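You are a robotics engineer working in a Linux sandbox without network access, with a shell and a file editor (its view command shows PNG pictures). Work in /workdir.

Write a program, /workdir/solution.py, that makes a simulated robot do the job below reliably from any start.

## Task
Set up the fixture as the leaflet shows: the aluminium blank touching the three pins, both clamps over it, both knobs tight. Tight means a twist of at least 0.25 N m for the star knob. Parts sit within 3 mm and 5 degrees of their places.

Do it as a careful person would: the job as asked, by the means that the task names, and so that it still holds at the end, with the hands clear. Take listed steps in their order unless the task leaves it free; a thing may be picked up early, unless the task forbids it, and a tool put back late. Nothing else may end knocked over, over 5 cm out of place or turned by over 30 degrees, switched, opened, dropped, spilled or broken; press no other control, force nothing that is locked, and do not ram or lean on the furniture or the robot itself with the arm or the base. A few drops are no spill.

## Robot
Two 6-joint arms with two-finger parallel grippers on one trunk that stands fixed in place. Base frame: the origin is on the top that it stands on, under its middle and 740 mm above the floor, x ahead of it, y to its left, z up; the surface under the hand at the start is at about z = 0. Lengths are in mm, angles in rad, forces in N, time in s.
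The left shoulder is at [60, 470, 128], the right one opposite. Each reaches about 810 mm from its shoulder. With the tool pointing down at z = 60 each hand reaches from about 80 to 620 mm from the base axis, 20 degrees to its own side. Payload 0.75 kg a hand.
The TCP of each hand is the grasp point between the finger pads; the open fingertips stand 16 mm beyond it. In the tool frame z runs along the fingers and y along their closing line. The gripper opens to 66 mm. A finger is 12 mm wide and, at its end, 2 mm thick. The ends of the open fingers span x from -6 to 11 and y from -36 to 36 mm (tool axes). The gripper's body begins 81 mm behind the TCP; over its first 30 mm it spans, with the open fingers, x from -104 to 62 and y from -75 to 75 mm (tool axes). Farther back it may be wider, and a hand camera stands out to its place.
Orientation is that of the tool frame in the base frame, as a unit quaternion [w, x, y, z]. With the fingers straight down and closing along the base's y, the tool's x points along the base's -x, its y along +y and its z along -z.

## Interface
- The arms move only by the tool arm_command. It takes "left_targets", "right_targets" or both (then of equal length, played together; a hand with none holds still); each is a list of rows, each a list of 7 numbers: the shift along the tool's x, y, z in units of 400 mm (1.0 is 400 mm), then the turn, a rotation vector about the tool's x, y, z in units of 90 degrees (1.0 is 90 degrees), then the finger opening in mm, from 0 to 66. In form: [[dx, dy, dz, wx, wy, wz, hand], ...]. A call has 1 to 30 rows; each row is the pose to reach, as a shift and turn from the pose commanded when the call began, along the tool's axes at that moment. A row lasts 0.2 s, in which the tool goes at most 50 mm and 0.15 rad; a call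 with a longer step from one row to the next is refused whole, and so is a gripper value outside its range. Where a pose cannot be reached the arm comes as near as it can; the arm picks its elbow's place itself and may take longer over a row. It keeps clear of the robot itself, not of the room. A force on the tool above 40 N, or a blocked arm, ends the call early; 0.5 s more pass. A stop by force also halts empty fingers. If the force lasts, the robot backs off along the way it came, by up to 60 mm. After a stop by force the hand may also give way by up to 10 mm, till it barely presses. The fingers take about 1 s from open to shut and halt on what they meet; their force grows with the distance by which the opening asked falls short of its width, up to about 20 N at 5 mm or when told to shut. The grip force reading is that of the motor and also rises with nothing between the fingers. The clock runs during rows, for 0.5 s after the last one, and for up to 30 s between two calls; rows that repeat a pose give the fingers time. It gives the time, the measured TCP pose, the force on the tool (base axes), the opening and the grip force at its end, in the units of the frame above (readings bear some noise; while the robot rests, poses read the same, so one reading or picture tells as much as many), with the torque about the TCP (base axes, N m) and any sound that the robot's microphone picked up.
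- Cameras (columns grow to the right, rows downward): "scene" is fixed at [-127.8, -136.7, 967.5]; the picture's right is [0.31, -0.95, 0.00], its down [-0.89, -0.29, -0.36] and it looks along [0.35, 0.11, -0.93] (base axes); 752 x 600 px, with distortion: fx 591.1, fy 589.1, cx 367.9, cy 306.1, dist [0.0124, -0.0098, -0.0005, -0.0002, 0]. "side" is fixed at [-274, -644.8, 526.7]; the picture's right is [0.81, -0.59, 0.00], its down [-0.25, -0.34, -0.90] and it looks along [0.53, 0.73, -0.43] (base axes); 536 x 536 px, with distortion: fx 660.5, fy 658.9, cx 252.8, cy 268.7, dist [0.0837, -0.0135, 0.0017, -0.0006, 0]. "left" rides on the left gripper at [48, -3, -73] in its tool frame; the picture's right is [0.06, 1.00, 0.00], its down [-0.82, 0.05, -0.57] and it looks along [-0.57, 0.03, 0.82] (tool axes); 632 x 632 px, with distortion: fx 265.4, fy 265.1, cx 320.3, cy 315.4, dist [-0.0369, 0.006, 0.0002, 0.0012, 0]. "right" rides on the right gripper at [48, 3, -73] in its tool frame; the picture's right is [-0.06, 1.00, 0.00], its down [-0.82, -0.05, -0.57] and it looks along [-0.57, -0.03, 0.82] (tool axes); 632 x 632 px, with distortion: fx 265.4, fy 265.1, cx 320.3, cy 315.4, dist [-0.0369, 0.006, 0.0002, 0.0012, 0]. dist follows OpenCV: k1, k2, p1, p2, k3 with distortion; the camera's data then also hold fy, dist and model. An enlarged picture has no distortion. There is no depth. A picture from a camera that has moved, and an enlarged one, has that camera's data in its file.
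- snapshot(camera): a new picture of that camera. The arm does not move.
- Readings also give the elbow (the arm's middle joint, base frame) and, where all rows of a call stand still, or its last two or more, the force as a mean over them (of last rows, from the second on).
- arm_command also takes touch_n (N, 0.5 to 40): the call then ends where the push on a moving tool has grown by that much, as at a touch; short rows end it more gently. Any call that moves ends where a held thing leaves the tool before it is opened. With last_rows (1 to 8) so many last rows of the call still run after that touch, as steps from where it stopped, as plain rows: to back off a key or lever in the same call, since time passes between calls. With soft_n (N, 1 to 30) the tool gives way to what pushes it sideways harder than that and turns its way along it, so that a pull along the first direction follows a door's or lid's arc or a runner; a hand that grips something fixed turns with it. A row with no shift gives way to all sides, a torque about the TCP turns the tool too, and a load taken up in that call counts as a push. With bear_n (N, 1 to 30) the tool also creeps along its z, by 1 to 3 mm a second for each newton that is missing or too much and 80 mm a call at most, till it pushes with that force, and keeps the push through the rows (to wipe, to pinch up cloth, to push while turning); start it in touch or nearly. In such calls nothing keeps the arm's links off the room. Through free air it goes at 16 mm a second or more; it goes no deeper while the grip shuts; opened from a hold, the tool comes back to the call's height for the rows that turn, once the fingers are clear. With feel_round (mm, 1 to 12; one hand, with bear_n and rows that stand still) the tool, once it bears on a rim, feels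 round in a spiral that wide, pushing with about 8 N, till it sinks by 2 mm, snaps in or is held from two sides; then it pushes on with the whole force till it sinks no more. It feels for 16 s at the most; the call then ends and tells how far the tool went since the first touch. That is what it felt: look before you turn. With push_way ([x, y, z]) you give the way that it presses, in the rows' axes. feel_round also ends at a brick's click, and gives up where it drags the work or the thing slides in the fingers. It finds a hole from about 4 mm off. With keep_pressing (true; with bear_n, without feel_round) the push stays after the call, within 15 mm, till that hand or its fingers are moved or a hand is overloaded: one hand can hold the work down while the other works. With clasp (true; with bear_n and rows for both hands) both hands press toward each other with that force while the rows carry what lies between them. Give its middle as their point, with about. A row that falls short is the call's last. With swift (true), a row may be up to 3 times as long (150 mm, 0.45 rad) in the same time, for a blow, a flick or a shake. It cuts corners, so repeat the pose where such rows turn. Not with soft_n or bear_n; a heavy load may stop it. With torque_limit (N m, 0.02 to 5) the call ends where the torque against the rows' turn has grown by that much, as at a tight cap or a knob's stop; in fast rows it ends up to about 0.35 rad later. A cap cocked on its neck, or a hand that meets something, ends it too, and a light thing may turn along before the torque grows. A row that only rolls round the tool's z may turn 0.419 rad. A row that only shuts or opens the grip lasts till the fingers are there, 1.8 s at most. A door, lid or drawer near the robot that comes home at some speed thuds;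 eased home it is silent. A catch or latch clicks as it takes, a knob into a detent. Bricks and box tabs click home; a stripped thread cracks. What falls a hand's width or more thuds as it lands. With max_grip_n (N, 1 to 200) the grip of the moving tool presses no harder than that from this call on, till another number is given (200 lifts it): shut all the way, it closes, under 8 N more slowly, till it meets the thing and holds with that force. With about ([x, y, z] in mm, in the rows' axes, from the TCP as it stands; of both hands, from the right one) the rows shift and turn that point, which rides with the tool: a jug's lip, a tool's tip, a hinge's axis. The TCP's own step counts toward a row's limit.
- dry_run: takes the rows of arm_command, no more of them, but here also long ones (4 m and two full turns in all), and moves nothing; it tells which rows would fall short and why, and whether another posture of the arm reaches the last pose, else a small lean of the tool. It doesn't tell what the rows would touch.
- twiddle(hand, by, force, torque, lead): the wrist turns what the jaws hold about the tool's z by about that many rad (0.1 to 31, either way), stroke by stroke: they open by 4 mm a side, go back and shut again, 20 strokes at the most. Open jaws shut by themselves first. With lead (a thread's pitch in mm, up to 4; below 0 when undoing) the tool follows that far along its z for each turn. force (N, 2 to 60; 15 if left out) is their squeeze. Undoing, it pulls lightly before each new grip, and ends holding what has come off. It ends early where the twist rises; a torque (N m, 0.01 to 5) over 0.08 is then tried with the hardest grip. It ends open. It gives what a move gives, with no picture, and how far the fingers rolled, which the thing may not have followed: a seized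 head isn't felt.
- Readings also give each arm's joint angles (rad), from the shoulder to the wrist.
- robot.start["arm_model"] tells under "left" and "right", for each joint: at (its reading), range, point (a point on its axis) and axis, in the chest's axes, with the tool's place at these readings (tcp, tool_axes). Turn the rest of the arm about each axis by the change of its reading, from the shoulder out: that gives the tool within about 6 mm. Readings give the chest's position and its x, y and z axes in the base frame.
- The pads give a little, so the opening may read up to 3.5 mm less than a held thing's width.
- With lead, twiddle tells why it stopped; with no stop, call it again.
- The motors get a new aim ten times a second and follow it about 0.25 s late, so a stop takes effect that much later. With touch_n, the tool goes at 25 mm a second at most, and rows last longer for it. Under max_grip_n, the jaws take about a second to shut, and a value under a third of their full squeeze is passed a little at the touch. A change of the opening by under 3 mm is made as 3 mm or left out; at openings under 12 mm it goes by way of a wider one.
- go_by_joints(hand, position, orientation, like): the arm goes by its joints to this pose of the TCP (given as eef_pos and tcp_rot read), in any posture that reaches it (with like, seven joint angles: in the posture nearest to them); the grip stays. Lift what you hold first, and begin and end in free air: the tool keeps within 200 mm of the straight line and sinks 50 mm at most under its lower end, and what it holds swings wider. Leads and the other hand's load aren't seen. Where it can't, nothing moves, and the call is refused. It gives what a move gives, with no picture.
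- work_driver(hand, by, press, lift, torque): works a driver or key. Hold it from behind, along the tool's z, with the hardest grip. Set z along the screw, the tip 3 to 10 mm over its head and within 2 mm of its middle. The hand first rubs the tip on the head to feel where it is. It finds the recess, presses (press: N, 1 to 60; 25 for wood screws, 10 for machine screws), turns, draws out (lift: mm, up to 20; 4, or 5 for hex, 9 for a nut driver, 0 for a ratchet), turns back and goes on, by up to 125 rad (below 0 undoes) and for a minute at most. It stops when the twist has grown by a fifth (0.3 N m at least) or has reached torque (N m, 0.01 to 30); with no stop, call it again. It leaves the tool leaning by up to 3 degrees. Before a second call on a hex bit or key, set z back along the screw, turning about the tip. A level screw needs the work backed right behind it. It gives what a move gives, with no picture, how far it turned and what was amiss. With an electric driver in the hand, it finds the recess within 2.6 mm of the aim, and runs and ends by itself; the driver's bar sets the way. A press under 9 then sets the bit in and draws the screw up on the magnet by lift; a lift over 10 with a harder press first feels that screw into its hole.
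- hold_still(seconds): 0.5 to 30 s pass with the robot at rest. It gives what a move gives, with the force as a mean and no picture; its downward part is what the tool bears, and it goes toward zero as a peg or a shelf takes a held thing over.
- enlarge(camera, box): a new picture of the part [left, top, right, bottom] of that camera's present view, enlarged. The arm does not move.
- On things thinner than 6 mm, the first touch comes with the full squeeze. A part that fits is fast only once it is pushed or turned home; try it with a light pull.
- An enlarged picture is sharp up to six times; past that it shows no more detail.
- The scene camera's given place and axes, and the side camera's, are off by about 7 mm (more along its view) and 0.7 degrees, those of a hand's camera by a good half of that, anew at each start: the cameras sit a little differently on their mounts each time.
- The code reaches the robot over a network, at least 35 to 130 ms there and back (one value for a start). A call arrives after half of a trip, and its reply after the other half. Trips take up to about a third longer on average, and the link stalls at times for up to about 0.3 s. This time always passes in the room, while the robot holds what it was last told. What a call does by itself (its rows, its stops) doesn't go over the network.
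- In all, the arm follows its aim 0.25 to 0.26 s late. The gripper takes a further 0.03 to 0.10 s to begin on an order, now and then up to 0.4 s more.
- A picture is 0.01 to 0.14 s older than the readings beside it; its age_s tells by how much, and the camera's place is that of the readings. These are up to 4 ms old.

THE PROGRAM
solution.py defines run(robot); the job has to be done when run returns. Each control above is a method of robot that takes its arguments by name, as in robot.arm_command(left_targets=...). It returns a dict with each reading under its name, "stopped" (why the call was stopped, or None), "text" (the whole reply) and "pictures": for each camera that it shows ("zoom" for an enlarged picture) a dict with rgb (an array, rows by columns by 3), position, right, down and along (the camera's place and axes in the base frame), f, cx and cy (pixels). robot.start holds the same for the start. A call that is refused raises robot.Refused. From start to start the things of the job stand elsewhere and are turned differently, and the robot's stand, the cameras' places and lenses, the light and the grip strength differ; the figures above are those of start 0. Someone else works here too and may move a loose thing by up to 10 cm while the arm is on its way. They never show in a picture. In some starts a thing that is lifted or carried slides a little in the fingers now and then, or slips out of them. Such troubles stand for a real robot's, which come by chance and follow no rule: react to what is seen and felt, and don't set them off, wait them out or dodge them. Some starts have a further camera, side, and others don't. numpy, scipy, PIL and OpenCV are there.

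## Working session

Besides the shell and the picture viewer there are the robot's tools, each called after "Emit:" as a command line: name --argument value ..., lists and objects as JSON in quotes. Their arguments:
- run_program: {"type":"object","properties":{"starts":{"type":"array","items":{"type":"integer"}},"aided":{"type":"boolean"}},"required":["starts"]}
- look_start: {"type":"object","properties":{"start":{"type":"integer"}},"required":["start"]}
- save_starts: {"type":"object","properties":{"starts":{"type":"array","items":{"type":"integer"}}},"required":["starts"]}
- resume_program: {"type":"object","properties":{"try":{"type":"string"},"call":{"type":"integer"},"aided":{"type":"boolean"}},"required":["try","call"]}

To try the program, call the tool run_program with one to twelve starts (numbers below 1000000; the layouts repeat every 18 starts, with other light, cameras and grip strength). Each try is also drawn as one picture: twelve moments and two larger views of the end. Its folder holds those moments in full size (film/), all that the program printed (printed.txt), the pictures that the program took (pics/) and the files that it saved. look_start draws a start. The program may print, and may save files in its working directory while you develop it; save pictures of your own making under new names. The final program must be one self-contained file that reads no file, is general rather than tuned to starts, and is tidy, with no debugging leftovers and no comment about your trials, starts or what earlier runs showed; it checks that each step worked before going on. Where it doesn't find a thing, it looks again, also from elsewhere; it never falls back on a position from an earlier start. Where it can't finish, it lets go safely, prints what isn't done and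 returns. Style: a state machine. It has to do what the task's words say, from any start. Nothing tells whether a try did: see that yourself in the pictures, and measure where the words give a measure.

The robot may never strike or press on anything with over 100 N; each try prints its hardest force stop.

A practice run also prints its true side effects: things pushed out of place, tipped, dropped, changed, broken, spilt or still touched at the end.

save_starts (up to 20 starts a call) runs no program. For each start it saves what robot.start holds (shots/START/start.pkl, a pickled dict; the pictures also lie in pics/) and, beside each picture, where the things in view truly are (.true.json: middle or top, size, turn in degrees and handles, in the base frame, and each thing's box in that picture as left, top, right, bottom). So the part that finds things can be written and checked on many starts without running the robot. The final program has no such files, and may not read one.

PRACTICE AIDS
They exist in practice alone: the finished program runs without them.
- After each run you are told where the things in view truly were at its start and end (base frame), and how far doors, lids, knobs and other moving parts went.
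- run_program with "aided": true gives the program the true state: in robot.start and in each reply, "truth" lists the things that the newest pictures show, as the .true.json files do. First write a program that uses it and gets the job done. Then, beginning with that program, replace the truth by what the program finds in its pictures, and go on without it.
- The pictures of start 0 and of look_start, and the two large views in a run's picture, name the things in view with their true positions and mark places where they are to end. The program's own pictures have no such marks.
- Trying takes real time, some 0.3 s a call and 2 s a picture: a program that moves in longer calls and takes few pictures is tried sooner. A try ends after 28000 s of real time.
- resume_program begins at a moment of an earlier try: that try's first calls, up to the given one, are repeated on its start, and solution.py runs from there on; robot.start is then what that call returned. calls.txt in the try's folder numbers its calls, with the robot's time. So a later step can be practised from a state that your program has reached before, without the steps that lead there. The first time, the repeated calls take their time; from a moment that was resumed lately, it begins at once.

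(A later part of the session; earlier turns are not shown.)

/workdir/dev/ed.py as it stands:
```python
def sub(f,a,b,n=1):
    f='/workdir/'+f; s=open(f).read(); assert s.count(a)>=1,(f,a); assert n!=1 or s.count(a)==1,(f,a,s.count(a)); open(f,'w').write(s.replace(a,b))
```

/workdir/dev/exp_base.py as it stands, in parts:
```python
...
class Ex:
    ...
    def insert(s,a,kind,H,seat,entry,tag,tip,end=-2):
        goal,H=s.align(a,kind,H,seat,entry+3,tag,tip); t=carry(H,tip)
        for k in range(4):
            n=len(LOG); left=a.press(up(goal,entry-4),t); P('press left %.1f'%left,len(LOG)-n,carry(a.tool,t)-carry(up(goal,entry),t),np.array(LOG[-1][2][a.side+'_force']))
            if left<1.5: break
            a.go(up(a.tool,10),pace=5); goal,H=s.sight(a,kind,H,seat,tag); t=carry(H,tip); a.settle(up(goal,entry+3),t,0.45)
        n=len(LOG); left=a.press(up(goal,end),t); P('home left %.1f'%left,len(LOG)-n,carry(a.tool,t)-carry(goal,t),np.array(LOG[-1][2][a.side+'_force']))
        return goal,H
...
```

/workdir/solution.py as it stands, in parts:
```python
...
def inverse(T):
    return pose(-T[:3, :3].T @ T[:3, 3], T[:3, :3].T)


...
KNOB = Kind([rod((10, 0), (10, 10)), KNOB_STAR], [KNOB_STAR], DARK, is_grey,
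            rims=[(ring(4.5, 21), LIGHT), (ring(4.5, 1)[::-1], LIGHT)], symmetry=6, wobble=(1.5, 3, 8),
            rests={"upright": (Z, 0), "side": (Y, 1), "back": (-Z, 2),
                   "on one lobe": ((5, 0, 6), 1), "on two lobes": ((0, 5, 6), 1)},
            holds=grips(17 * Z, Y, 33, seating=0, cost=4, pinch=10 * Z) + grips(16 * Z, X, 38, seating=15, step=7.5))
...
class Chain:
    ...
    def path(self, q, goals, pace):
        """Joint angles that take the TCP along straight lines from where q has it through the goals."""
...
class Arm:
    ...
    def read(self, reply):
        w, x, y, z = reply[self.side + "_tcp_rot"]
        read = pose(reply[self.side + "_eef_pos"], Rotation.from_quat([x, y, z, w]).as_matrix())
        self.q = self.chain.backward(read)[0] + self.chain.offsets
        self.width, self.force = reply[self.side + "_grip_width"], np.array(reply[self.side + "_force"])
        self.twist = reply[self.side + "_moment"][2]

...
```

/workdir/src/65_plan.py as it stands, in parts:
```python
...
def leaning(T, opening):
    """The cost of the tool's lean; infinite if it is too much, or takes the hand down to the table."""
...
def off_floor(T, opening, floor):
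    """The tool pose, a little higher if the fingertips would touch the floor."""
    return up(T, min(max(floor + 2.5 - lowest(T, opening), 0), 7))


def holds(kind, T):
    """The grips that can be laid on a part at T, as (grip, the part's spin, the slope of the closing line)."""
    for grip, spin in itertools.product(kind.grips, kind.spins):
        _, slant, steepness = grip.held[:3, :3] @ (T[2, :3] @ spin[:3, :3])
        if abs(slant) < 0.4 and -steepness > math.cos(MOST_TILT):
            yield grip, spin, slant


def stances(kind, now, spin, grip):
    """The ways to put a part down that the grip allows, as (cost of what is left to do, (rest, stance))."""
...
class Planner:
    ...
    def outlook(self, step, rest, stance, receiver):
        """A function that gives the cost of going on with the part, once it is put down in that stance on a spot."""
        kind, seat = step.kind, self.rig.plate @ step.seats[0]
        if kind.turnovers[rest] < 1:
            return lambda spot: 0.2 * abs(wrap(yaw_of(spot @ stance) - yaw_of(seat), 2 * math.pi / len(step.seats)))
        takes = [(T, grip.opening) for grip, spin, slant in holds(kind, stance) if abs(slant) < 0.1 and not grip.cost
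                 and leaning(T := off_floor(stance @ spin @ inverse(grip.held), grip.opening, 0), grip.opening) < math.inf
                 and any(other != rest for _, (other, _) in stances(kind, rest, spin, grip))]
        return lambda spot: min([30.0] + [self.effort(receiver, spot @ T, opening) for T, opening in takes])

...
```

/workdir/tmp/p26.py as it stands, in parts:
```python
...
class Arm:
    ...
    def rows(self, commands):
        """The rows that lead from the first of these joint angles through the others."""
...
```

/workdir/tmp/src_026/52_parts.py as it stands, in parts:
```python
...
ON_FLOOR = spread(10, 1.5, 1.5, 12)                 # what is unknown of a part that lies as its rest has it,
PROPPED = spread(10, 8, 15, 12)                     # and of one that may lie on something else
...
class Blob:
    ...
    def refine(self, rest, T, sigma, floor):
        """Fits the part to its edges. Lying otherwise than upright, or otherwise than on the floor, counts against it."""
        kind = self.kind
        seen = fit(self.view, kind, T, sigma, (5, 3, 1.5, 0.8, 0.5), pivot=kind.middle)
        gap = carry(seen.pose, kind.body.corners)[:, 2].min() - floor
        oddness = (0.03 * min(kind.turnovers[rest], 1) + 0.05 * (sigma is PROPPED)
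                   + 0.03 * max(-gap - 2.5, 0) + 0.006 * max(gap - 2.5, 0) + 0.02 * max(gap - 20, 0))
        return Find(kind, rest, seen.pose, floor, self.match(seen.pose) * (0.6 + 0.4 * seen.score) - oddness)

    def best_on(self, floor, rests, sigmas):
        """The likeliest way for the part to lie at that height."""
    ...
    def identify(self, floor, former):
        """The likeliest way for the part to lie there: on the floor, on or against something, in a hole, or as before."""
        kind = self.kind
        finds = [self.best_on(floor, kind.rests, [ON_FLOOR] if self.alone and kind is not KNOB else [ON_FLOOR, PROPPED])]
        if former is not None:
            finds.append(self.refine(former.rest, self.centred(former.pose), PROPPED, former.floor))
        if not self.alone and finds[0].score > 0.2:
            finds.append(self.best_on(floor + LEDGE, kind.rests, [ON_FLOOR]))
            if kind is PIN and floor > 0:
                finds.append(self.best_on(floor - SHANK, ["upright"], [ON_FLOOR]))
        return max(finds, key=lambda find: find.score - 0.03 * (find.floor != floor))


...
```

```bash
cd /workdir && cat dev/ed.py && python3 - <<'E'
import sys
sys.path.insert(0,'dev')
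from ed import sub
sub('src/52_parts.py','''        """Fits the part to its edges. Lying otherwise than upright, or otherwise than on the floor, counts against it."""''','''        """Fits the part to its edges. Not lying upright, or not on the floor, counts against it."""''')
sub('src/52_parts.py','''        """The likeliest way for the part to lie there: on the floor, on or against something, in a hole, or as before."""
        kind = self.kind
        finds = [self.best_on(floor, kind.rests, [ON_FLOOR] if self.alone and kind is not KNOB else [ON_FLOOR, PROPPED])]
''','''        """The likeliest way for the part to lie: on the floor, on or against something, in a hole, or as before."""
        kind = self.kind
        sigmas = [ON_FLOOR] if self.alone and kind is not KNOB else [ON_FLOOR, PROPPED]
        finds = [self.best_on(floor, kind.rests, sigmas)]
''')
sub('src/65_plan.py','''        takes = [(T, grip.opening) for grip, spin, slant in holds(kind, stance) if abs(slant) < 0.1 and not grip.cost
                 and leaning(T := off_floor(stance @ spin @ inverse(grip.held), grip.opening, 0), grip.opening) < math.inf
                 and any(other != rest for _, (other, _) in stances(kind, rest, spin, grip))]
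''','''        takes = [(off_floor(stance @ spin @ inverse(grip.held), grip.opening, 0), grip.opening)
                 for grip, spin, slant in holds(kind, stance) if abs(slant) < 0.1 and not grip.cost
                 and any(other != rest for _, (other, _) in stances(kind, rest, spin, grip))]
        takes = [(T, opening) for T, opening in takes if leaning(T, opening) < math.inf]
''')
E
dev/build.sh && awk 'length>120{print FILENAME": "FNR}' solution.py; python3 -m pyflakes solution.py 2>&1 | head; python3 -c "import ast;ast.parse(open('solution.py').read())"; dev/build.sh dev/trace.py; cat dev/trace.py
```

```text
def sub(f,a,b,n=1):
    f='/workdir/'+f; s=open(f).read(); assert s.count(a)>=1,(f,a); assert n!=1 or s.count(a)==1,(f,a,s.count(a)); open(f,'w').write(s.replace(a,b))
python3.13: No module named pyflakes
# ---- development tracing
import pickle, time as _time, traceback as _tb
np.set_printoptions(precision=1,suppress=True,linewidth=200)
LOG=[]; REPLAY=None; KEEP=True
def P(*a):
    with open('out.txt','a') as f: print('[%d]'%(len(LOG)-1),*a,file=f)
def deg(s): s=np.array(s,float); s[3:]/=DEG; return s
def _pack(r):
    if not r.get('pictures'): return r
    return {**r,'pictures':{k:{**p,'rgb':cv2.imencode('.png',np.asarray(p['rgb']))[1].tobytes()} for k,p in r['pictures'].items()}}
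def _unpack(r):
    if not r.get('pictures'): return r
    return {**r,'pictures':{k:{**p,'rgb':cv2.imdecode(np.frombuffer(p['rgb'],np.uint8),1)} for k,p in r['pictures'].items()}}
class Rec:
    def __init__(s,r):
        s._r=r; s.Refused=r.Refused
        if not LOG: s.start=r.start; LOG.append(('start',{},_pack(s.start)))
    def __getattr__(s,n):
        def g(**kw):
            try: r=getattr(s._r,n)(**kw)
            except s.Refused as e: LOG.append(('refused',kw,{})); raise
            LOG.append((n,kw,_pack(r) if n=='snapshot' else {**r,'pictures':{}}))
            if n=='snapshot':
                for p in r['pictures'].values(): p['_t']=len(LOG)-1
            if r.get('stopped'): P('STOPPED',r['stopped'][:110])
            if n=='dry_run' and 'fall short' in r['text']: P('dry',r['text'][:150].replace('\n',' '))
            if n=='arm_command' and 'out of reach' in r['text']: P('SHORT',r['text'][r['text'].index('out of reach'):][:160].replace('\n',' '))
            return r
        return g
import io, zlib
CHECKS=[]
class _Out(pickle.Pickler):
    def persistent_id(s,o):
        if isinstance(o,type) and globals().get(o.__name__) is o and o.__name__!='Rotation': return ('name',o.__name__)
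        if isinstance(o,Rec): return ('robot',0)
        if isinstance(o,Kind): return ('name',NAMES[o].upper())
        if isinstance(o,Step): return ('step',STEPS.index(o))
        if isinstance(o,dict) and '_t' in o: return ('pic',o['_t'])
        if isinstance(o,np.ndarray) and o.dtype==np.float32 and o.size>1e5: return ('none',0)
class _In(pickle.Unpickler):
    def persistent_load(s,p):
        k,v=p
        if k=='pic': return {**list(_unpack(LOG[v][2])['pictures'].values())[0],'_t':v}
        return globals()[v] if k=='name' else s.robot if k=='robot' else STEPS[v] if k=='step' else None
def checkpoint(job,name):
    f=io.BytesIO(); _Out(f).dump({**job.__dict__,'trouble':None}); CHECKS.append((len(LOG)-1,name,zlib.compress(f.getvalue(),1)))
def restore(robot,folder,call,name=None):
    LOG[:]=pickle.load(open('/workdir/runs/%s/log.pkl'%folder,'rb'))[:call+1]
    _,name,data=[c for c in pickle.load(open('/workdir/runs/%s/checks.pkl'%folder,'rb')) if c[0]==call and name in (None,c[1])][0]
    rec=Rec(robot); rec.start=_unpack(LOG[0][2]); job=Job(rec)
    u=_In(io.BytesIO(zlib.decompress(data))); u.robot=rec; job.__dict__.update(u.load())
    job.terrain.robot=Terrain(job.arms).robot
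    if job.rig.plate is not None: job.terrain.build(job.fixture())
    def first(): del job.survey; return State[name.upper()]
    job.survey=first
    return job
NAMES={PIN:'pin',BLANK:'blank',CLAMP:'clamp',KNOB:'knob',PLATE:'plate'}
def note(view,items,name,zoom=1.3):
    im=(255*(view.rgb[:,:,::-1]/255)**0.75).astype(np.uint8)
    im=cv2.resize(im,None,fx=zoom,fy=zoom,interpolation=cv2.INTER_CUBIC)
    for k,T in items:
        for p in (view.project(carry(T,outline(view,k,T)[0]))+0.5)*zoom-0.5:
            if np.abs(p).max()<5000: cv2.circle(im,tuple(np.int32(p*16)),11,(0,255,0),-1,cv2.LINE_AA,4)
    cv2.imwrite('n%04d_%s.jpg'%(len(LOG)-1,name),im[:int(im.shape[0]*0.7)])
def wrap_method(cls,name,after):
    f=getattr(cls,name)
    def g(self,*a,**k):
        n=len(LOG); r=f(self,*a,**k); after(self,r,len(LOG)-n,*a,**k); return r
    setattr(cls,name,g)
def _state(name):
    f=getattr(Job,name)
    def g(self):
        t=[l[2]['time_s'] for l in LOG[-30:] if 'time_s' in l[2]]
        P('==',name.upper(),self.step.name if self.step else '',self.arm.side,'t=%d'%(t[-1] if t else 0))
        checkpoint(self,name)
        try: return f(self)
        except Exception as e: P('!!',type(e).__name__,str(e)[:150]); raise
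    setattr(Job,name,g)
for _s in State:
    if _s is not State.DONE: _state(_s.name.lower())
def _parts(self,r,n,shot,kind,near=None,within=None):
    P(' parts',NAMES[kind],[(f.rest,*np.round(f.place).astype(int).tolist(),round(float(f.score),2),f.floor) for f in r if f.score>0.4][:4])
    if near is not None: note(shot.view(),[(kind,f.pose) for f in r[:2]],'find')
    VIEWS.append(dict(call=len(LOG)-1,shot=_shot(shot),kind=NAMES[kind],near=near,within=within,plate=self.rig.plate,done={s.name:T for s,T in self.done.items()}))
VIEWS=[]
def _shot(shot): return dict(index=shot.picture['_t'],side=shot.arm.side,tool=shot.tool,mount=shot.arm.mount,width=shot.width)
wrap_method(Job,'loose_parts',_parts)
_fit=fit; FITS=[]
def fit(view,kind,start,*a,**k):
    r=_fit(view,kind,start,*a,**k); FITS[:]=[f for f in FITS[-30:] if f[0] is view]+[(view,kind,start,r)]; return r
def _load(self,r,n,shot):
    view,kind,start,seen=([f for f in FITS if f[3].pose is self.held] or FITS[:1])[-1]
    P(' load %.2f'%seen.score if r else ' !! load unseen',deg(step_between(start,seen.pose)),'vs plan',deg(step_between(self.plan.grip.held,seen.pose)),'w',shot.width); note(view,[(kind,seen.pose)],'load')
wrap_method(Job,'sight_load',_load)
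def _seated(self,r,n,shot,step,seat):
    view,kind,start,seen=max(FITS[-6:],key=lambda f:f[3].matched()) if step.kind is KNOB else FITS[-1]
    P(' seated',step.name,'%.2f'%seen.score,'share %.2f'%coloured_share(view,kind,seen.pose,is_red if kind is KNOB else kind.shade),deg(step_between(start,seen.pose)),'z %.1f'%(r[2,3] if r is not None else 0),None if r is None else step.sits_well(seat,r)); note(view,[(kind,seen.pose)],'seated_'+NAMES[kind])
wrap_method(Job,'sight_seated',_seated)
_sp=Rig.see_plate
def _see_plate(self,arm,seen):
    P(' plate %.2f'%seen.score,seen.count,deg(step_between(self.plate,seen.pose)) if self.plate is not None else seen.pose[:3,3]); _sp(self,arm,seen)
Rig.see_plate=_see_plate
wrap_method(Job,'sight_plate',lambda self,r,n,*a:r is None and P(' no plate'))
wrap_method(Rig,'see_fingers',lambda self,r,n,*a:P(' fingers',r))
wrap_method(Arm,'press',lambda self,r,n,goal,tip=PINCH,**k:P(' press',n,carry(self.tool,tip)-carry(goal,tip),'strain %.1f'%self.strain,'F',self.force))
wrap_method(Arm,'settle',lambda self,r,n,goal,tip=PINCH,within=0:P(' settle',n,carry(self.tool,tip)-carry(goal,tip)))
wrap_method(Arm,'roll',lambda self,r,n,angle,**k:P(' roll %.2f -> %.2f twist %.2f w %.1f'%(angle,self.q[5],self.twist,self.width),self.force))
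def _plan(self,r,n,*a):
    global LASTFIND; LASTFIND=a[1]
    if r: P(' plan',r.arm.side,'direct' if r.direct else 'relay','w',r.grip.width,'o',r.opening,'c',r.grip.cost,'tilt %d'%(angle_between(r.goal[:3,2],-Z)/DEG),'at',r.goal[:3,3],'q',r.arm.chain.backward(r.goal)[0],'effort %.1f'%self.effort(r.arm,r.goal,r.opening))
wrap_method(Planner,'grasp',_plan)
wrap_method(Planner,'route',lambda self,r,n,arm,goal,load:len(load) and P(' route',np.array([T[:3,3] for T in r[::2]]).round().astype(int).tolist()))
wrap_method(Planner,'put_down',lambda self,r,n,*a:P(' put down',None if r is None else (r[:3,3],r[2,:3])))
def _map(self,r,n):
    t=self.terrain; cv2.imwrite('map%04d.png'%len(LOG),np.dstack([np.clip(t.firm[2]+40,0,255),np.clip(t.loose[2]+40,0,255),np.clip(t.loose[2]+40,0,255)])[::-1,::-1].astype(np.uint8))
wrap_method(Job,'map_survey',_map)
def run(robot):
    global JOB
    t0=_time.process_time()
    try: JOB=restore(robot,*REPLAY) if REPLAY else Job(Rec(robot)); JOB.run()
    except Exception: P(_tb.format_exc())
    P('cpu %.0f'%(_time.process_time()-t0)); pickle.dump(LOG,open('log.pkl','wb')); pickle.dump(VIEWS,open('views.pkl','wb')); pickle.dump(CHECKS,open('checks.pkl','wb'))
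```

Emit:
run_program --starts '[80,200,201,202,203,204,205,206,207,208]'

```text
start 80: the program ran to its end; ended at 1641 s after 1011 calls; force stops 0; side effects: none; picture: runs/028_start80/film.png
truly, at the start (base frame, mm): fixture plate middle [270.0, -11.0, 32.0], turned 175.0 degrees; locating pin middle [206.0, 341.0, 19.0], turned 174.0 degrees; locating pin middle [151.0, 254.0, 19.0], turned -67.0 degrees; locating pin middle [471.0, -28.0, 19.0], turned -86.0 degrees; aluminium blank middle [348.0, 218.0, 10.0], turned -55.0 degrees; strap clamp middle [513.0, -264.0, 7.0], turned -54.0 degrees; strap clamp middle [399.0, -211.0, 7.0], turned -21.0 degrees; star knob middle [343.0, -374.0, 11.0], turned 0.0 degrees; star knob middle [125.0, -139.0, 11.0], turned 93.0 degrees; clamp rest middle [275.0, -195.0, 14.0], turned -90.0 degrees; pin rack middle [248.0, 210.0, 9.0], turned -90.0 degrees; fixture leaflet middle [599.0, 89.0, 133.0], turned -88.0 degrees; brass thumb nut middle [328.0, 430.0, 8.0], turned -90.0 degrees; flanged bush middle [248.0, 430.0, 11.0], turned -90.0 degrees; brass thumb nut middle [338.0, 495.0, 8.0], turned -90.0 degrees; steel roller middle [228.0, 511.0, 20.0], turned -90.0 degrees
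truly, at the end (base frame, mm): fixture plate middle [270.0, -11.0, 32.0], turned 175.0 degrees; locating pin middle [344.0, -32.0, 22.0], turned -121.0 degrees; locating pin middle [311.0, -60.0, 22.0], turned -74.0 degrees; locating pin middle [251.0, -55.0, 22.0], turned -155.0 degrees; aluminium blank middle [282.0, -23.0, 26.0], turned -5.0 degrees; strap clamp middle [205.0, -20.0, 32.0], turned -95.0 degrees; strap clamp middle [287.0, 21.0, 32.0], turned 175.0 degrees; star knob middle [289.0, 33.0, 59.0], turned 47.0 degrees; star knob middle [194.0, -20.0, 59.0], turned 164.0 degrees; steel roller middle [268.0, 511.0, 20.0], turned -90.0 degrees; steel roller middle [228.0, 511.0, 20.0], turned -90.0 degrees; steel roller middle [268.0, 547.0, 20.0], turned -90.0 degrees; flanged bush middle [248.0, 430.0, 11.0], turned -90.0 degrees; steel roller middle [228.0, 547.0, 20.0], turned -90.0 degrees; brass thumb nut middle [338.0, 495.0, 8.0], turned -90.0 degrees; brass thumb nut middle [328.0, 430.0, 8.0], turned -90.0 degrees

start 200: the program ran to its end; ended at 1006 s after 654 calls; force stops 0; side effects: none; picture: runs/028_start200/film.png
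truly, at the start (base frame, mm): fixture plate middle [370.0, -39.0, 32.0], turned 104.0 degrees; locating pin middle [172.0, 156.0, 19.0], turned 101.0 degrees; locating pin middle [132.0, 25.0, 19.0], turned -175.0 degrees; locating pin middle [118.0, 244.0, 19.0], turned 41.0 degrees; aluminium blank middle [341.0, 185.0, 10.0], turned 76.0 degrees; strap clamp middle [122.0, -92.0, 7.0], turned -177.0 degrees; strap clamp middle [87.0, -173.0, 7.0], turned 68.0 degrees; star knob middle [221.0, -49.0, 11.0], turned -100.0 degrees; star knob middle [405.0, -383.0, 11.0], turned 38.0 degrees; pin rack middle [248.0, 160.0, 9.0], turned -90.0 degrees; clamp rest middle [275.0, -245.0, 14.0], turned -90.0 degrees; fixture leaflet middle [601.0, 30.0, 133.0], turned -96.0 degrees; flanged bush middle [248.0, 380.0, 11.0], turned -90.0 degrees; brass thumb nut middle [328.0, 380.0, 8.0], turned -90.0 degrees
truly, at the end (base frame, mm): fixture plate middle [370.0, -39.0, 32.0], turned 104.0 degrees; locating pin middle [374.0, -116.0, 22.0], turned -65.0 degrees; locating pin middle [337.0, -94.0, 22.0], turned 85.0 degrees; locating pin middle [322.0, -35.0, 22.0], turned -42.0 degrees; aluminium blank middle [362.0, -55.0, 26.0], turned -76.0 degrees; strap clamp middle [406.0, -46.0, 32.0], turned 104.0 degrees; strap clamp middle [340.0, 19.0, 32.0], turned -166.0 degrees; star knob middle [337.0, 30.0, 59.0], turned -61.0 degrees; star knob middle [417.0, -43.0, 59.0], turned 32.0 degrees; steel roller middle [268.0, 461.0, 20.0], turned -90.0 degrees; steel roller middle [268.0, 497.0, 20.0], turned -90.0 degrees; steel roller middle [228.0, 461.0, 20.0], turned -90.0 degrees; steel roller middle [228.0, 497.0, 20.0], turned -90.0 degrees; steel roller middle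 [268.0, 533.0, 20.0], turned -90.0 degrees; steel roller middle [228.0, 533.0, 20.0], turned -90.0 degrees; brass thumb nut middle [338.0, 445.0, 8.0], turned -90.0 degrees

start 201: the program ran to its end; ended at 979 s after 626 calls; force stops 0; side effects: none; picture: runs/028_start201/film.png
truly, at the start (base frame, mm): fixture plate middle [243.0, -62.0, 32.0], turned -174.0 degrees; locating pin middle [297.0, 112.0, 19.0], turned -20.0 degrees; locating pin middle [192.0, 145.0, 19.0], turned -39.0 degrees; locating pin middle [309.0, 54.0, 19.0], turned -157.0 degrees; aluminium blank middle [397.0, 159.0, 10.0], turned 77.0 degrees; strap clamp middle [361.0, -275.0, 7.0], turned 68.0 degrees; strap clamp middle [154.0, -223.0, 12.0], turned 77.0 degrees; star knob middle [432.0, -95.0, 11.0], turned 104.0 degrees; star knob middle [441.0, -210.0, 11.0], turned -84.0 degrees; pin rack middle [248.0, 160.0, 9.0], turned -90.0 degrees; clamp rest middle [201.0, -233.0, 14.0], turned -116.0 degrees; fixture leaflet middle [591.0, -137.0, 133.0], turned -86.0 degrees; brass thumb nut middle [328.0, 380.0, 8.0], turned -90.0 degrees; flanged bush middle [248.0, 380.0, 11.0], turned -90.0 degrees; brass thumb nut middle [338.0, 445.0, 8.0], turned -90.0 degrees
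truly, at the end (base frame, mm): fixture plate middle [243.0, -62.0, 32.0], turned -174.0 degrees; locating pin middle [292.0, -102.0, 22.0], turned -76.0 degrees; locating pin middle [319.0, -69.0, 22.0], turned -95.0 degrees; locating pin middle [233.0, -109.0, 22.0], turned 85.0 degrees; aluminium blank middle [258.0, -72.0, 26.0], turned -174.0 degrees; strap clamp middle [255.0, -26.0, 32.0], turned -174.0 degrees; strap clamp middle [181.0, -83.0, 32.0], turned -84.0 degrees; star knob middle [253.0, -16.0, 59.0], turned -59.0 degrees; star knob middle [170.0, -85.0, 59.0], turned -161.0 degrees; steel roller middle [268.0, 461.0, 20.0], turned -90.0 degrees; steel roller middle [268.0, 497.0, 20.0], turned -90.0 degrees; steel roller middle [228.0, 461.0, 20.0], turned -90.0 degrees; steel roller middle [228.0, 497.0, 20.0], turned -90.0 degrees; steel roller middle [268.0, 533.0, 20.0], turned -90.0 degrees; steel roller middle [228.0, 533.0, 20.0], turned -90.0 degrees; steel roller middle [268.0, 569.0, 20.0], turned -90.0 degrees

start 202: the program ran to its end; ended at 926 s after 596 calls; force stops 0; side effects: none; picture: runs/028_start202/film.png
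truly, at the start (base frame, mm): fixture plate middle [317.0, -2.0, 32.0], turned -19.0 degrees; locating pin middle [148.0, 183.0, 19.0], turned 11.0 degrees; locating pin middle [150.0, -9.0, 19.0], turned -97.0 degrees; locating pin middle [134.0, 108.0, 19.0], turned -15.0 degrees; aluminium blank middle [368.0, 261.0, 10.0], turned -130.0 degrees; strap clamp middle [123.0, -86.0, 7.0], turned -162.0 degrees; strap clamp middle [185.0, -353.0, 7.0], turned 164.0 degrees; star knob middle [302.0, -292.0, 11.0], turned 158.0 degrees; star knob middle [394.0, -162.0, 11.0], turned -80.0 degrees; clamp rest middle [275.0, -195.0, 14.0], turned -90.0 degrees; pin rack middle [248.0, 210.0, 9.0], turned -90.0 degrees; fixture leaflet middle [571.0, -7.0, 133.0], turned -87.0 degrees; flanged bush middle [248.0, 430.0, 11.0], turned -90.0 degrees; brass thumb nut middle [328.0, 430.0, 8.0], turned -90.0 degrees
truly, at the end (base frame, mm): fixture plate middle [317.0, -2.0, 32.0], turned -19.0 degrees; locating pin middle [250.0, 37.0, 22.0], turned -120.0 degrees; locating pin middle [289.0, 55.0, 22.0], turned -165.0 degrees; locating pin middle [346.0, 36.0, 22.0], turned 35.0 degrees; aluminium blank middle [308.0, 13.0, 26.0], turned -19.0 degrees; strap clamp middle [382.0, -9.0, 32.0], turned 72.0 degrees; strap clamp middle [292.0, -29.0, 32.0], turned -19.0 degrees; star knob middle [393.0, -12.0, 59.0], turned 96.0 degrees; star knob middle [288.0, -40.0, 59.0], turned -88.0 degrees; steel roller middle [268.0, 511.0, 20.0], turned -90.0 degrees; steel roller middle [228.0, 511.0, 20.0], turned -90.0 degrees; steel roller middle [268.0, 547.0, 20.0], turned -90.0 degrees; flanged bush middle [248.0, 430.0, 11.0], turned -90.0 degrees; steel roller middle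 [228.0, 547.0, 20.0], turned -90.0 degrees; brass thumb nut middle [338.0, 495.0, 8.0], turned -90.0 degrees; brass thumb nut middle [328.0, 430.0, 8.0], turned -90.0 degrees

start 203: the program ran to its end; ended at 864 s after 552 calls; force stops 0; side effects: none; picture: runs/028_start203/film.png
truly, at the start (base frame, mm): fixture plate middle [223.0, -57.0, 32.0], turned -43.0 degrees; locating pin middle [250.0, 237.0, 19.0], turned -115.0 degrees; locating pin middle [259.0, 142.0, 19.0], turned 137.0 degrees; locating pin middle [279.0, 200.0, 19.0], turned 8.0 degrees; aluminium blank middle [365.0, 181.0, 10.0], turned -168.0 degrees; strap clamp middle [371.0, -401.0, 7.0], turned -2.0 degrees; strap clamp middle [149.0, -274.0, 11.0], turned -113.0 degrees; star knob middle [404.0, -187.0, 11.0], turned 103.0 degrees; star knob middle [357.0, -274.0, 11.0], turned 17.0 degrees; fixture leaflet middle [573.0, -18.0, 133.0], turned -93.0 degrees; pin rack middle [198.0, 160.0, 9.0], turned -90.0 degrees; clamp rest middle [225.0, -245.0, 14.0], turned -90.0 degrees; brass thumb nut middle [278.0, 380.0, 8.0], turned -90.0 degrees; flanged bush middle [198.0, 380.0, 11.0], turned -90.0 degrees; brass thumb nut middle [288.0, 445.0, 8.0], turned -90.0 degrees
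truly, at the end (base frame, mm): fixture plate middle [223.0, -57.0, 32.0], turned -43.0 degrees; locating pin middle [178.0, 5.0, 22.0], turned 59.0 degrees; locating pin middle [221.0, 7.0, 22.0], turned -179.0 degrees; locating pin middle [265.0, -34.0, 22.0], turned 55.0 degrees; aluminium blank middle [221.0, -40.0, 26.0], turned -43.0 degrees; strap clamp middle [189.0, -72.0, 32.0], turned -42.0 degrees; strap clamp middle [280.0, -89.0, 32.0], turned 48.0 degrees; star knob middle [288.0, -97.0, 59.0], turned -86.0 degrees; star knob middle [182.0, -80.0, 59.0], turned 96.0 degrees; steel roller middle [218.0, 461.0, 20.0], turned -90.0 degrees; steel roller middle [218.0, 497.0, 20.0], turned -90.0 degrees; brass thumb nut middle [288.0, 445.0, 8.0], turned -90.0 degrees; brass thumb nut middle [288.0, 510.0, 8.0], turned -90.0 degrees; steel roller middle [178.0, 461.0, 20.0], turned -90.0 degrees; steel roller middle [178.0, 497.0, 20.0], turned -90.0 degrees; brass thumb nut middle [278.0, 380.0, 8.0], turned -90.0 degrees

start 204: the program ran to its end; ended at 870 s after 555 calls; force stops 0; side effects: none; picture: runs/028_start204/film.png
truly, at the start (base frame, mm): fixture plate middle [288.0, 50.0, 32.0], turned -90.0 degrees; locating pin middle [306.0, 363.0, 19.0], turned -41.0 degrees; locating pin middle [127.0, 125.0, 19.0], turned 119.0 degrees; locating pin middle [134.0, -57.0, 19.0], turned 60.0 degrees; aluminium blank middle [468.0, 321.0, 10.0], turned -8.0 degrees; strap clamp middle [415.0, 10.0, 7.0], turned 123.0 degrees; strap clamp middle [418.0, -195.0, 7.0], turned -3.0 degrees; star knob middle [334.0, 198.0, 11.0], turned 177.0 degrees; star knob middle [423.0, -106.0, 11.0], turned 5.0 degrees; clamp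 rest middle [275.0, -145.0, 14.0], turned -90.0 degrees; pin rack middle [248.0, 260.0, 9.0], turned -90.0 degrees; fixture leaflet middle [598.0, 20.0, 133.0], turned -90.0 degrees; brass thumb nut middle [328.0, 480.0, 8.0], turned -90.0 degrees; flanged bush middle [248.0, 480.0, 11.0], turned -90.0 degrees; brass thumb nut middle [338.0, 545.0, 8.0], turned -90.0 degrees
truly, at the end (base frame, mm): fixture plate middle [288.0, 50.0, 32.0], turned -90.0 degrees; locating pin middle [333.0, 35.0, 22.0], turned -11.0 degrees; locating pin middle [303.0, 125.0, 22.0], turned 158.0 degrees; locating pin middle [333.0, 95.0, 22.0], turned -124.0 degrees; aluminium blank middle [300.0, 63.0, 26.0], turned -90.0 degrees; strap clamp middle [254.0, 65.0, 32.0], turned -90.0 degrees; strap clamp middle [304.0, -14.0, 32.0], turned 0.0 degrees; star knob middle [243.0, 65.0, 59.0], turned 76.0 degrees; star knob middle [303.0, -25.0, 59.0], turned 161.0 degrees; flanged bush middle [248.0, 480.0, 11.0], turned -90.0 degrees; brass thumb nut middle [328.0, 480.0, 8.0], turned -90.0 degrees; steel roller middle [268.0, 561.0, 20.0], turned -90.0 degrees; steel roller middle [228.0, 561.0, 20.0], turned -90.0 degrees; brass thumb nut middle [338.0, 545.0, 8.0], turned -90.0 degrees; steel roller middle [268.0, 597.0, 20.0], turned -90.0 degrees; steel roller middle [228.0, 597.0, 20.0], turned -90.0 degrees

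start 205: the program ran to its end; ended at 1131 s after 745 calls; force stops 0; side effects: none; picture: runs/028_start205/film.png
truly, at the start (base frame, mm): fixture plate middle [363.0, 76.0, 32.0], turned 170.0 degrees; locating pin middle [190.0, 314.0, 19.0], turned -108.0 degrees; locating pin middle [433.0, 224.0, 19.0], turned -82.0 degrees; locating pin middle [421.0, 274.0, 19.0], turned 108.0 degrees; aluminium blank middle [338.0, 290.0, 10.0], turned -63.0 degrees; strap clamp middle [135.0, 129.0, 7.0], turned 174.0 degrees; strap clamp middle [346.0, -177.0, 12.0], turned -89.0 degrees; star knob middle [323.0, -211.0, 11.0], turned -179.0 degrees; star knob middle [369.0, -268.0, 11.0], turned -158.0 degrees; clamp rest middle [362.0, -109.0, 14.0], turned -75.0 degrees; pin rack middle [248.0, 260.0, 9.0], turned -90.0 degrees; fixture leaflet middle [623.0, -2.0, 133.0], turned -92.0 degrees; brass thumb nut middle [328.0, 480.0, 8.0], turned -90.0 degrees; flanged bush middle [248.0, 480.0, 11.0], turned -90.0 degrees; brass thumb nut middle [338.0, 545.0, 8.0], turned -90.0 degrees; steel roller middle [268.0, 561.0, 20.0], turned -90.0 degrees
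truly, at the end (base frame, mm): fixture plate middle [363.0, 76.0, 32.0], turned 169.0 degrees; locating pin middle [434.0, 48.0, 22.0], turned -112.0 degrees; locating pin middle [399.0, 23.0, 22.0], turned -86.0 degrees; locating pin middle [340.0, 34.0, 22.0], turned 1.0 degrees; aluminium blank middle [374.0, 62.0, 26.0], turned -10.0 degrees; strap clamp middle [384.0, 106.0, 32.0], turned 170.0 degrees; strap clamp middle [297.0, 72.0, 32.0], turned -101.0 degrees; star knob middle [287.0, 75.0, 59.0], turned 130.0 degrees; star knob middle [386.0, 118.0, 59.0], turned -51.0 degrees; flanged bush middle [248.0, 480.0, 11.0], turned -90.0 degrees; brass thumb nut middle [328.0, 480.0, 8.0], turned -90.0 degrees; steel roller middle [268.0, 561.0, 20.0], turned -90.0 degrees; steel roller middle [228.0, 561.0, 20.0], turned -90.0 degrees; brass thumb nut middle [338.0, 545.0, 8.0], turned -90.0 degrees; steel roller middle [268.0, 597.0, 20.0], turned -90.0 degrees; steel roller middle [228.0, 597.0, 20.0], turned -90.0 degrees

start 206: the program ran to its end; ended at 1006 s after 654 calls; force stops 0; side effects: none; picture: runs/028_start206/film.png
truly, at the start (base frame, mm): fixture plate middle [270.0, -11.0, 32.0], turned 175.0 degrees; locating pin middle [206.0, 341.0, 19.0], turned 174.0 degrees; locating pin middle [151.0, 254.0, 19.0], turned -67.0 degrees; locating pin middle [471.0, -28.0, 19.0], turned -86.0 degrees; aluminium blank middle [348.0, 218.0, 10.0], turned -55.0 degrees; strap clamp middle [513.0, -264.0, 7.0], turned -54.0 degrees; strap clamp middle [399.0, -211.0, 7.0], turned -21.0 degrees; star knob middle [343.0, -374.0, 11.0], turned 0.0 degrees; star knob middle [125.0, -139.0, 11.0], turned 93.0 degrees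; pin rack middle [248.0, 210.0, 9.0], turned -90.0 degrees; clamp rest middle [275.0, -195.0, 14.0], turned -90.0 degrees; fixture leaflet middle [599.0, 89.0, 133.0], turned -88.0 degrees; brass thumb nut middle [328.0, 430.0, 8.0], turned -90.0 degrees; flanged bush middle [248.0, 430.0, 11.0], turned -90.0 degrees; brass thumb nut middle [338.0, 495.0, 8.0], turned -90.0 degrees; steel roller middle [268.0, 511.0, 20.0], turned -90.0 degrees
truly, at the end (base frame, mm): fixture plate middle [270.0, -11.0, 32.0], turned 175.0 degrees; locating pin middle [251.0, -55.0, 22.0], turned -106.0 degrees; locating pin middle [344.0, -32.0, 22.0], turned 63.0 degrees; locating pin middle [311.0, -60.0, 22.0], turned 29.0 degrees; aluminium blank middle [282.0, -23.0, 26.0], turned -5.0 degrees; strap clamp middle [288.0, 21.0, 32.0], turned 175.0 degrees; strap clamp middle [205.0, -20.0, 32.0], turned -95.0 degrees; star knob middle [289.0, 33.0, 59.0], turned 43.0 degrees; star knob middle [194.0, -20.0, 59.0], turned -142.0 degrees; steel roller middle [268.0, 511.0, 20.0], turned -90.0 degrees; steel roller middle [228.0, 511.0, 20.0], turned -90.0 degrees; steel roller middle [268.0, 547.0, 20.0], turned -90.0 degrees; flanged bush middle [248.0, 430.0, 11.0], turned -90.0 degrees; steel roller middle [228.0, 547.0, 20.0], turned -90.0 degrees; brass thumb nut middle [338.0, 495.0, 8.0], turned -90.0 degrees; brass thumb nut middle [328.0, 430.0, 8.0], turned -90.0 degrees

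start 207: the program ran to its end; ended at 961 s after 604 calls; force stops 0; side effects: none; picture: runs/028_start207/film.png
truly, at the start (base frame, mm): fixture plate middle [193.0, 29.0, 32.0], turned 12.0 degrees; locating pin middle [146.0, 157.0, 19.0], turned -146.0 degrees; locating pin middle [202.0, 347.0, 19.0], turned 149.0 degrees; locating pin middle [344.0, -89.0, 19.0], turned 160.0 degrees; aluminium blank middle [355.0, 206.0, 10.0], turned 93.0 degrees; strap clamp middle [391.0, -289.0, 7.0], turned 4.0 degrees; strap clamp middle [268.0, -315.0, 7.0], turned -130.0 degrees; star knob middle [139.0, -224.0, 11.0], turned 111.0 degrees; star knob middle [307.0, -213.0, 11.0], turned -174.0 degrees; pin rack middle [198.0, 210.0, 9.0], turned -90.0 degrees; fixture leaflet middle [561.0, 90.0, 133.0], turned -94.0 degrees; brass thumb nut middle [278.0, 430.0, 8.0], turned -90.0 degrees; clamp rest middle [225.0, -195.0, 14.0], turned -90.0 degrees; flanged bush middle [198.0, 430.0, 11.0], turned -90.0 degrees; brass thumb nut middle [288.0, 495.0, 8.0], turned -90.0 degrees; steel roller middle [218.0, 511.0, 20.0], turned -90.0 degrees
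truly, at the end (base frame, mm): fixture plate middle [193.0, 29.0, 32.0], turned 12.0 degrees; locating pin middle [116.0, 28.0, 22.0], turned 46.0 degrees; locating pin middle [198.0, 76.0, 22.0], turned -135.0 degrees; locating pin middle [140.0, 64.0, 22.0], turned -90.0 degrees; aluminium blank middle [178.0, 37.0, 26.0], turned 12.0 degrees; strap clamp middle [252.0, 56.0, 32.0], turned 102.0 degrees; strap clamp middle [185.0, -7.0, 32.0], turned 12.0 degrees; star knob middle [263.0, 59.0, 59.0], turned 94.0 degrees; star knob middle [188.0, -18.0, 59.0], turned 123.0 degrees; steel roller middle [218.0, 511.0, 20.0], turned -90.0 degrees; brass thumb nut middle [288.0, 495.0, 8.0], turned -90.0 degrees; brass thumb nut middle [278.0, 430.0, 8.0], turned -90.0 degrees; steel roller middle [218.0, 547.0, 20.0], turned -90.0 degrees; steel roller middle [178.0, 511.0, 20.0], turned -90.0 degrees; flanged bush middle [198.0, 430.0, 11.0], turned -90.0 degrees; brass thumb nut middle [288.0, 560.0, 8.0], turned -90.0 degrees

start 208: the program ran to its end; ended at 973 s after 620 calls; force stops 0; side effects: none; picture: runs/028_start208/film.png
truly, at the start (base frame, mm): fixture plate middle [351.0, -47.0, 32.0], turned 109.0 degrees; locating pin middle [213.0, -75.0, 19.0], turned 23.0 degrees; locating pin middle [183.0, 20.0, 19.0], turned 68.0 degrees; locating pin middle [329.0, 205.0, 19.0], turned 4.0 degrees; aluminium blank middle [404.0, 213.0, 10.0], turned 101.0 degrees; strap clamp middle [148.0, -237.0, 7.0], turned 117.0 degrees; strap clamp middle [427.0, -238.0, 7.0], turned 177.0 degrees; star knob middle [181.0, -327.0, 11.0], turned 52.0 degrees; star knob middle [147.0, -114.0, 11.0], turned -84.0 degrees; pin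 rack middle [248.0, 160.0, 9.0], turned -90.0 degrees; clamp rest middle [275.0, -245.0, 14.0], turned -90.0 degrees; fixture leaflet middle [583.0, -147.0, 133.0], turned -90.0 degrees; brass thumb nut middle [328.0, 380.0, 8.0], turned -90.0 degrees; flanged bush middle [248.0, 380.0, 11.0], turned -90.0 degrees; brass thumb nut middle [338.0, 445.0, 8.0], turned -90.0 degrees
truly, at the end (base frame, mm): fixture plate middle [351.0, -47.0, 32.0], turned 109.0 degrees; locating pin middle [361.0, -123.0, 22.0], turned -73.0 degrees; locating pin middle [303.0, -47.0, 22.0], turned 98.0 degrees; locating pin middle [323.0, -104.0, 22.0], turned 8.0 degrees; aluminium blank middle [344.0, -63.0, 26.0], turned 109.0 degrees; strap clamp middle [316.0, 8.0, 32.0], turned -162.0 degrees; strap clamp middle [388.0, -49.0, 32.0], turned 109.0 degrees; star knob middle [398.0, -46.0, 59.0], turned -86.0 degrees; star knob middle [313.0, 19.0, 59.0], turned -117.0 degrees; flanged bush middle [248.0, 380.0, 11.0], turned -90.0 degrees; brass thumb nut middle [328.0, 380.0, 8.0], turned -90.0 degrees; clamp rest middle [275.0, -245.0, 14.0], turned -90.0 degrees; pin rack middle [248.0, 160.0, 9.0], turned -90.0 degrees
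```

```bash
cd /workdir && cp -r src tmp/src_028 && for d in runs/028_start*; do echo "## $d $(grep -c '== RELAY' $d/out.txt) relays; $(cat $d/printed.txt | head -3)"; grep -E '!!|Traceback|SHORT' $d/out.txt | cut -c1-160 | head -12; grep cpu $d/out.txt; done; grep -E '==|!!' runs/028_start80/out.txt | cut -c1-100 | head -120
```

```text
## runs/028_start200 1 relays; 
[243] !! Stopped stopped in row 4 (left hand): the held thing left the tool; the commanded pose is now the measured one
[654] cpu 52
## runs/028_start201 1 relays; 
[626] cpu 69
## runs/028_start202 0 relays; 
[596] cpu 52
## runs/028_start203 0 relays; 
[552] cpu 48
## runs/028_start204 0 relays; 
[555] cpu 48
## runs/028_start205 4 relays; 
[745] cpu 66
## runs/028_start206 1 relays; 
[654] cpu 51
## runs/028_start207 0 relays; 
[604] cpu 49
## runs/028_start208 0 relays; 
[486] !! Trouble the part is not where it was
[620] cpu 57
## runs/028_start80 8 relays; 
[63] !! Stopped stopped in row 9 (left hand): the held thing left the tool; the commanded pose is now the measured one
[117] !! Trouble the part is not where it was
[319] !! Stopped stopped in row 6 (left hand): the held thing left the tool; the commanded pose is now the measured one
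[423] !! Stopped stopped in row 4 (left hand): the held thing left the tool; the commanded pose is now the measured one
[1011] cpu 117
[0] == SURVEY  left t=0
[18] == CALIBRATE  right t=24
[40] == NEXT  left t=72
[40] == LOCATE pin in A2 left t=72
[44] == GRASP pin in A2 left t=78
[61] == SEAT pin in A2 left t=107
[63] !! Stopped stopped in row 9 (left hand): the held thing left the tool; the commanded pose is no
[63] == RECOVER pin in A2 left t=110
[66] == NEXT pin in A2 left t=115
[66] == LOCATE pin in A2 left t=115
[70] == GRASP pin in A2 left t=119
[93] == RELAY pin in A2 left t=150
[105] == LOCATE pin in A2 left t=168
[109] == GRASP pin in A2 left t=173
[117] !! Trouble the part is not where it was
[117] == RECOVER pin in A2 right t=192
[119] == NEXT pin in A2 right t=195
[119] == LOCATE pin in A2 right t=195
[125] == GRASP pin in A2 left t=210
[146] == RELAY pin in A2 left t=243
[160] == LOCATE pin in A2 left t=269
[164] == GRASP pin in A2 left t=274
[187] == RELAY pin in A2 left t=308
[204] == LOCATE pin in A2 left t=338
[208] == GRASP pin in A2 left t=343
[226] == SEAT pin in A2 left t=374
[249] == VERIFY pin in A2 left t=408
[250] == NEXT pin in A2 left t=408
[250] == LOCATE pin in A4 left t=408
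[255] == GRASP pin in A4 right t=422
[279] == SEAT pin in A4 right t=454
[295] == VERIFY pin in A4 right t=478
[296] == NEXT pin in A4 right t=478
[296] == LOCATE pin in B1 right t=478
[301] == GRASP pin in B1 left t=489
[317] == SEAT pin in B1 left t=516
[319] !! Stopped stopped in row 6 (left hand): the held thing left the tool; the commanded pose is n
[319] == RECOVER pin in B1 left t=519
[322] == NEXT pin in B1 left t=524
[322] == LOCATE pin in B1 left t=524
[326] == GRASP pin in B1 left t=529
[349] == RELAY pin in B1 left t=568
[363] == LOCATE pin in B1 left t=598
[367] == GRASP pin in B1 left t=602
[390] == RELAY pin in B1 left t=639
[403] == LOCATE pin in B1 left t=661
[407] == GRASP pin in B1 left t=667
[423] !! Stopped stopped in row 4 (left hand): the held thing left the tool; the commanded pose is n
[423] == RECOVER pin in B1 left t=701
[426] == NEXT pin in B1 left t=706
[426] == LOCATE pin in B1 left t=706
[430] == GRASP pin in B1 left t=710
[451] == RELAY pin in B1 left t=742
[463] == LOCATE pin in B1 left t=759
[467] == GRASP pin in B1 left t=764
[473] == GRASP pin in B1 left t=779
[480] == GRASP pin in B1 left t=799
[504] == RELAY pin in B1 left t=841
[520] == LOCATE pin in B1 left t=867
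[524] == GRASP pin in B1 left t=872
[541] == SEAT pin in B1 left t=903
[559] == VERIFY pin in B1 left t=933
[560] == NEXT pin in B1 left t=933
[560] == LOCATE blank against the pins left t=933
[564] == GRASP blank against the pins left t=939
[584] == SEAT blank against the pins left t=965
[610] == VERIFY blank against the pins left t=1004
[611] == NEXT blank against the pins left t=1004
[611] == LOCATE clamp on D3 left t=1004
[616] == GRASP clamp on D3 right t=1018
[639] == SEAT clamp on D3 right t=1053
[670] == VERIFY clamp on D3 right t=1102
[671] == NEXT clamp on D3 right t=1102
[671] == LOCATE clamp on B6 right t=1102
[675] == GRASP clamp on B6 right t=1108
[698] == RELAY clamp on B6 right t=1139
[714] == LOCATE clamp on B6 right t=1162
[718] == GRASP clamp on B6 right t=1166
[737] == SEAT clamp on B6 right t=1197
[767] == VERIFY clamp on B6 right t=1241
[768] == NEXT clamp on B6 right t=1241
[768] == LOCATE knob tight on D3 right t=1241
[772] == GRASP knob tight on D3 right t=1252
[791] == SEAT knob tight on D3 right t=1283
[817] == VERIFY knob tight on D3 right t=1320
[818] == TIGHTEN knob tight on D3 right t=1320
[887] == VERIFY knob tight on D3 right t=1444
[888] == NEXT knob tight on D3 right t=1444
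[888] == LOCATE knob tight on B6 right t=1444
[892] == GRASP knob tight on B6 right t=1450
[914] == SEAT knob tight on B6 right t=1480
[931] == VERIFY knob tight on B6 right t=1505
[932] == TIGHTEN knob tight on B6 right t=1505
[1006] == VERIFY knob tight on B6 right t=1630
[1007] == NEXT knob tight on B6 right t=1630
[1007] == CHECK  right t=1630
```

```bash
cd /workdir && python3 - <<'E'
import glob,re,collections
c=collections.Counter(); per=collections.Counter(); n=0
for f in sorted(glob.glob('runs/02[23568]_*/out.txt')):
    n+=1; st=None; k=0; rows=[]
    for l in open(f):
        if '] == ' in l: st=l.split('== ')[1].split()
        if '!!' in l and ('left the tool' in l or 'slipped' in l):
            c[(st[0],st[1])]+=1; k+=1; rows.append(st[1]+':'+st[-1])
    per[k]+=1
    if k: print(f.split('/')[1],rows)
print(n,c,per)
E
cat dev/drops.py | head -60; cat dev/cases.py; cat tmp/c1.py
```

```text
022_start28 ['clamp:t=563', 'clamp:t=576']
023_start39 ['clamp:t=641']
023_start43 ['blank:t=308']
023_start48 ['blank:t=273', 'blank:t=339']
025_start79 ['blank:t=291']
025_start86 ['blank:t=404']
026_start80 ['blank:t=351']
028_start200 ['blank:t=348']
028_start80 ['pin:t=107', 'pin:t=516', 'pin:t=667']
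54 Counter({('SEAT', 'blank'): 5, ('GRASP', 'blank'): 2, ('SEAT', 'pin'): 2, ('RELAY', 'clamp'): 1, ('GRASP', 'clamp'): 1, ('SEAT', 'clamp'): 1, ('GRASP', 'pin'): 1}) Counter({0: 45, 1: 6, 2: 2, 3: 1})
# ---- development only: lets parts fall during the carry, to practise the recovery
DROP_P={PIN:0.2,BLANK:0.45,CLAMP:0.35,KNOB:0.6}; DROPPED=set(); CARRY=[False]; RNG=[None]
_travel=Job.travel
def _travel2(self,goal):
    if RNG[0] is None: RNG[0]=np.random.default_rng(int(np.asarray(self.robot.start['pictures']['left']['rgb']).sum())%100000)
    key=self.step
    CARRY[0]=self.held is not None and key not in DROPPED and self.plan.direct
    if CARRY[0]: DROPPED.add(key); CARRY[0]=RNG[0].random()<DROP_P[key.kind]
    try: return _travel(self,goal)
    finally: CARRY[0]=False
Job.travel=_travel2
_send=Arm.send
def _send2(self,commands,**o):
    if not CARRY[0] or len(commands)<10: return _send(self,commands,**o)
    over=[k for k in range(1,len(commands)-4) if (np.abs(carry(inverse(JOB.rig.plate),self.chain.forward(commands[k+2])[:3,3])[:2])<PLATE_HALF+15).all()]
    if not over: return _send(self,commands,**o)
    CARRY[0]=False; k=int(RNG[0].choice(over[:max(1,len(over)*2//3)]))+2
    kw=self.rows(commands[:min(k,27)+1]+[commands[min(k,27)]]*3); rows=kw[self.side+'_targets']
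    for r in rows[-3:]: r[6]=min(66,self.width+8)
    self.read(self.robot.arm_command(**kw)); self.grip(0)
    P('!! DROPPED at',carry(inverse(JOB.rig.plate),self.tool[:3,3]),'row',k,'of',len(commands))
    raise Stopped('dropped on purpose')
Arm.send=_send2
# exec'd helper: at(run,call) restores the job as it was at that picture and gives (J, shot, view record)
import sys, os, glob, pickle, shutil, time
os.chdir('/workdir'); SRC=os.environ.get('SRC','src')
exec(compile(''.join(open(f).read()+'\n\n' for f in sorted(glob.glob(SRC+'/*.py'))+['dev/trace.py']),'lib','exec'))
def P(*a): pass
def note(*a,**k): pass
np.set_printoptions(precision=2,suppress=True,linewidth=170)
KINDS={v:k for k,v in NAMES.items()}
class Fake:
    class Refused(Exception): pass
    def dry_run(s,**k): return {'text':''}
_C={}
def data(run):
    if run not in _C: _C.clear(); _C[run]=[pickle.load(open('runs/%s/%s.pkl'%(run,n),'rb')) for n in ('log','checks','views')]
    return _C[run]
def at(name,call):
    global JOB
    run=name if 'start' in name else name.replace('_','_start'); L,C,V=data(run); LOG[:]=L
    _,state,blob=[c for c in C if c[0]<call][-1]; rec=Rec(Fake()); rec.start=_unpack(L[0][2]); J=Job(rec)
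    u=_In(io.BytesIO(zlib.decompress(blob))); u.robot=rec; J.__dict__.update(u.load()); J.terrain.robot=Terrain(J.arms).robot; J.terrain.build(J.fixture()); JOB=J
    i=call
    while L[i][0]!='snapshot': i-=1
    side=L[i][1]['camera']; arm=[a for a in J.arms if a.side==side][0]; arm.read([l[2] for l in L[:i] if l[0]=='arm_command'][-1])
    s=Shot.__new__(Shot); s.arm,s.q,s.width=arm,arm.q,arm.width; s.picture={**_unpack(L[i][2])['pictures'][side],'_t':i}
    return J,s,([v for v in V if v['call']==call] or [None])[0]
def crop(view,items,text,size=250,around=None,half=45):
    c=around if around is not None else carry(items[0][1],items[0][0].middle); p=view.project(c); r=half*view.scale(c); z=size/(2*r)
    im=cv2.warpAffine((255*(view.rgb[:,:,::-1]/255)**0.7).astype(np.uint8),np.array([[z,0,-z*(p[0]-r)],[0,z,-z*(p[1]-r)]]),(size,size),flags=cv2.INTER_CUBIC)
    for k,T in items:
        for q in (view.project(carry(T,outline(view,k,T)[0]))-p+r)*z:
            if np.abs(q).max()<5000: cv2.circle(im,tuple(np.int32(q*16)),12,(0,255,0),-1,cv2.LINE_AA,4)
    cv2.putText(im,text,(2,12),0,0.4,(0,255,255),1); return im
def sheet(ims,cols,out='/workdir/tmp/g.png'):
    ims=list(ims)
    while len(ims)%cols: ims.append(ims[0]*0)
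    cv2.imwrite(out,np.vstack([np.hstack(ims[i:i+cols]) for i in range(0,len(ims),cols)]))
def brief(F,n=3): return [(f.rest,*np.round(f.place).astype(int).tolist(),round(float(f.score),2),f.floor) for f in F[:n]]
exec(open('/workdir/dev/cases.py').read())
ims=[]
for a in sys.argv[1:]:
    name,call=a.split(':'); J,s,v=at(name,int(call)); k=KINDS[v['kind']]; t=time.time()
    F=J.loose_parts(s,k,v['near'],v['within']); print(a,brief(F),'%.1fs'%(time.time()-t))
    ims.append(crop(s.view(),[(k,f.pose) for f in F[:1]],a,around=None if F else v['near']))
sheet(ims,6)
```

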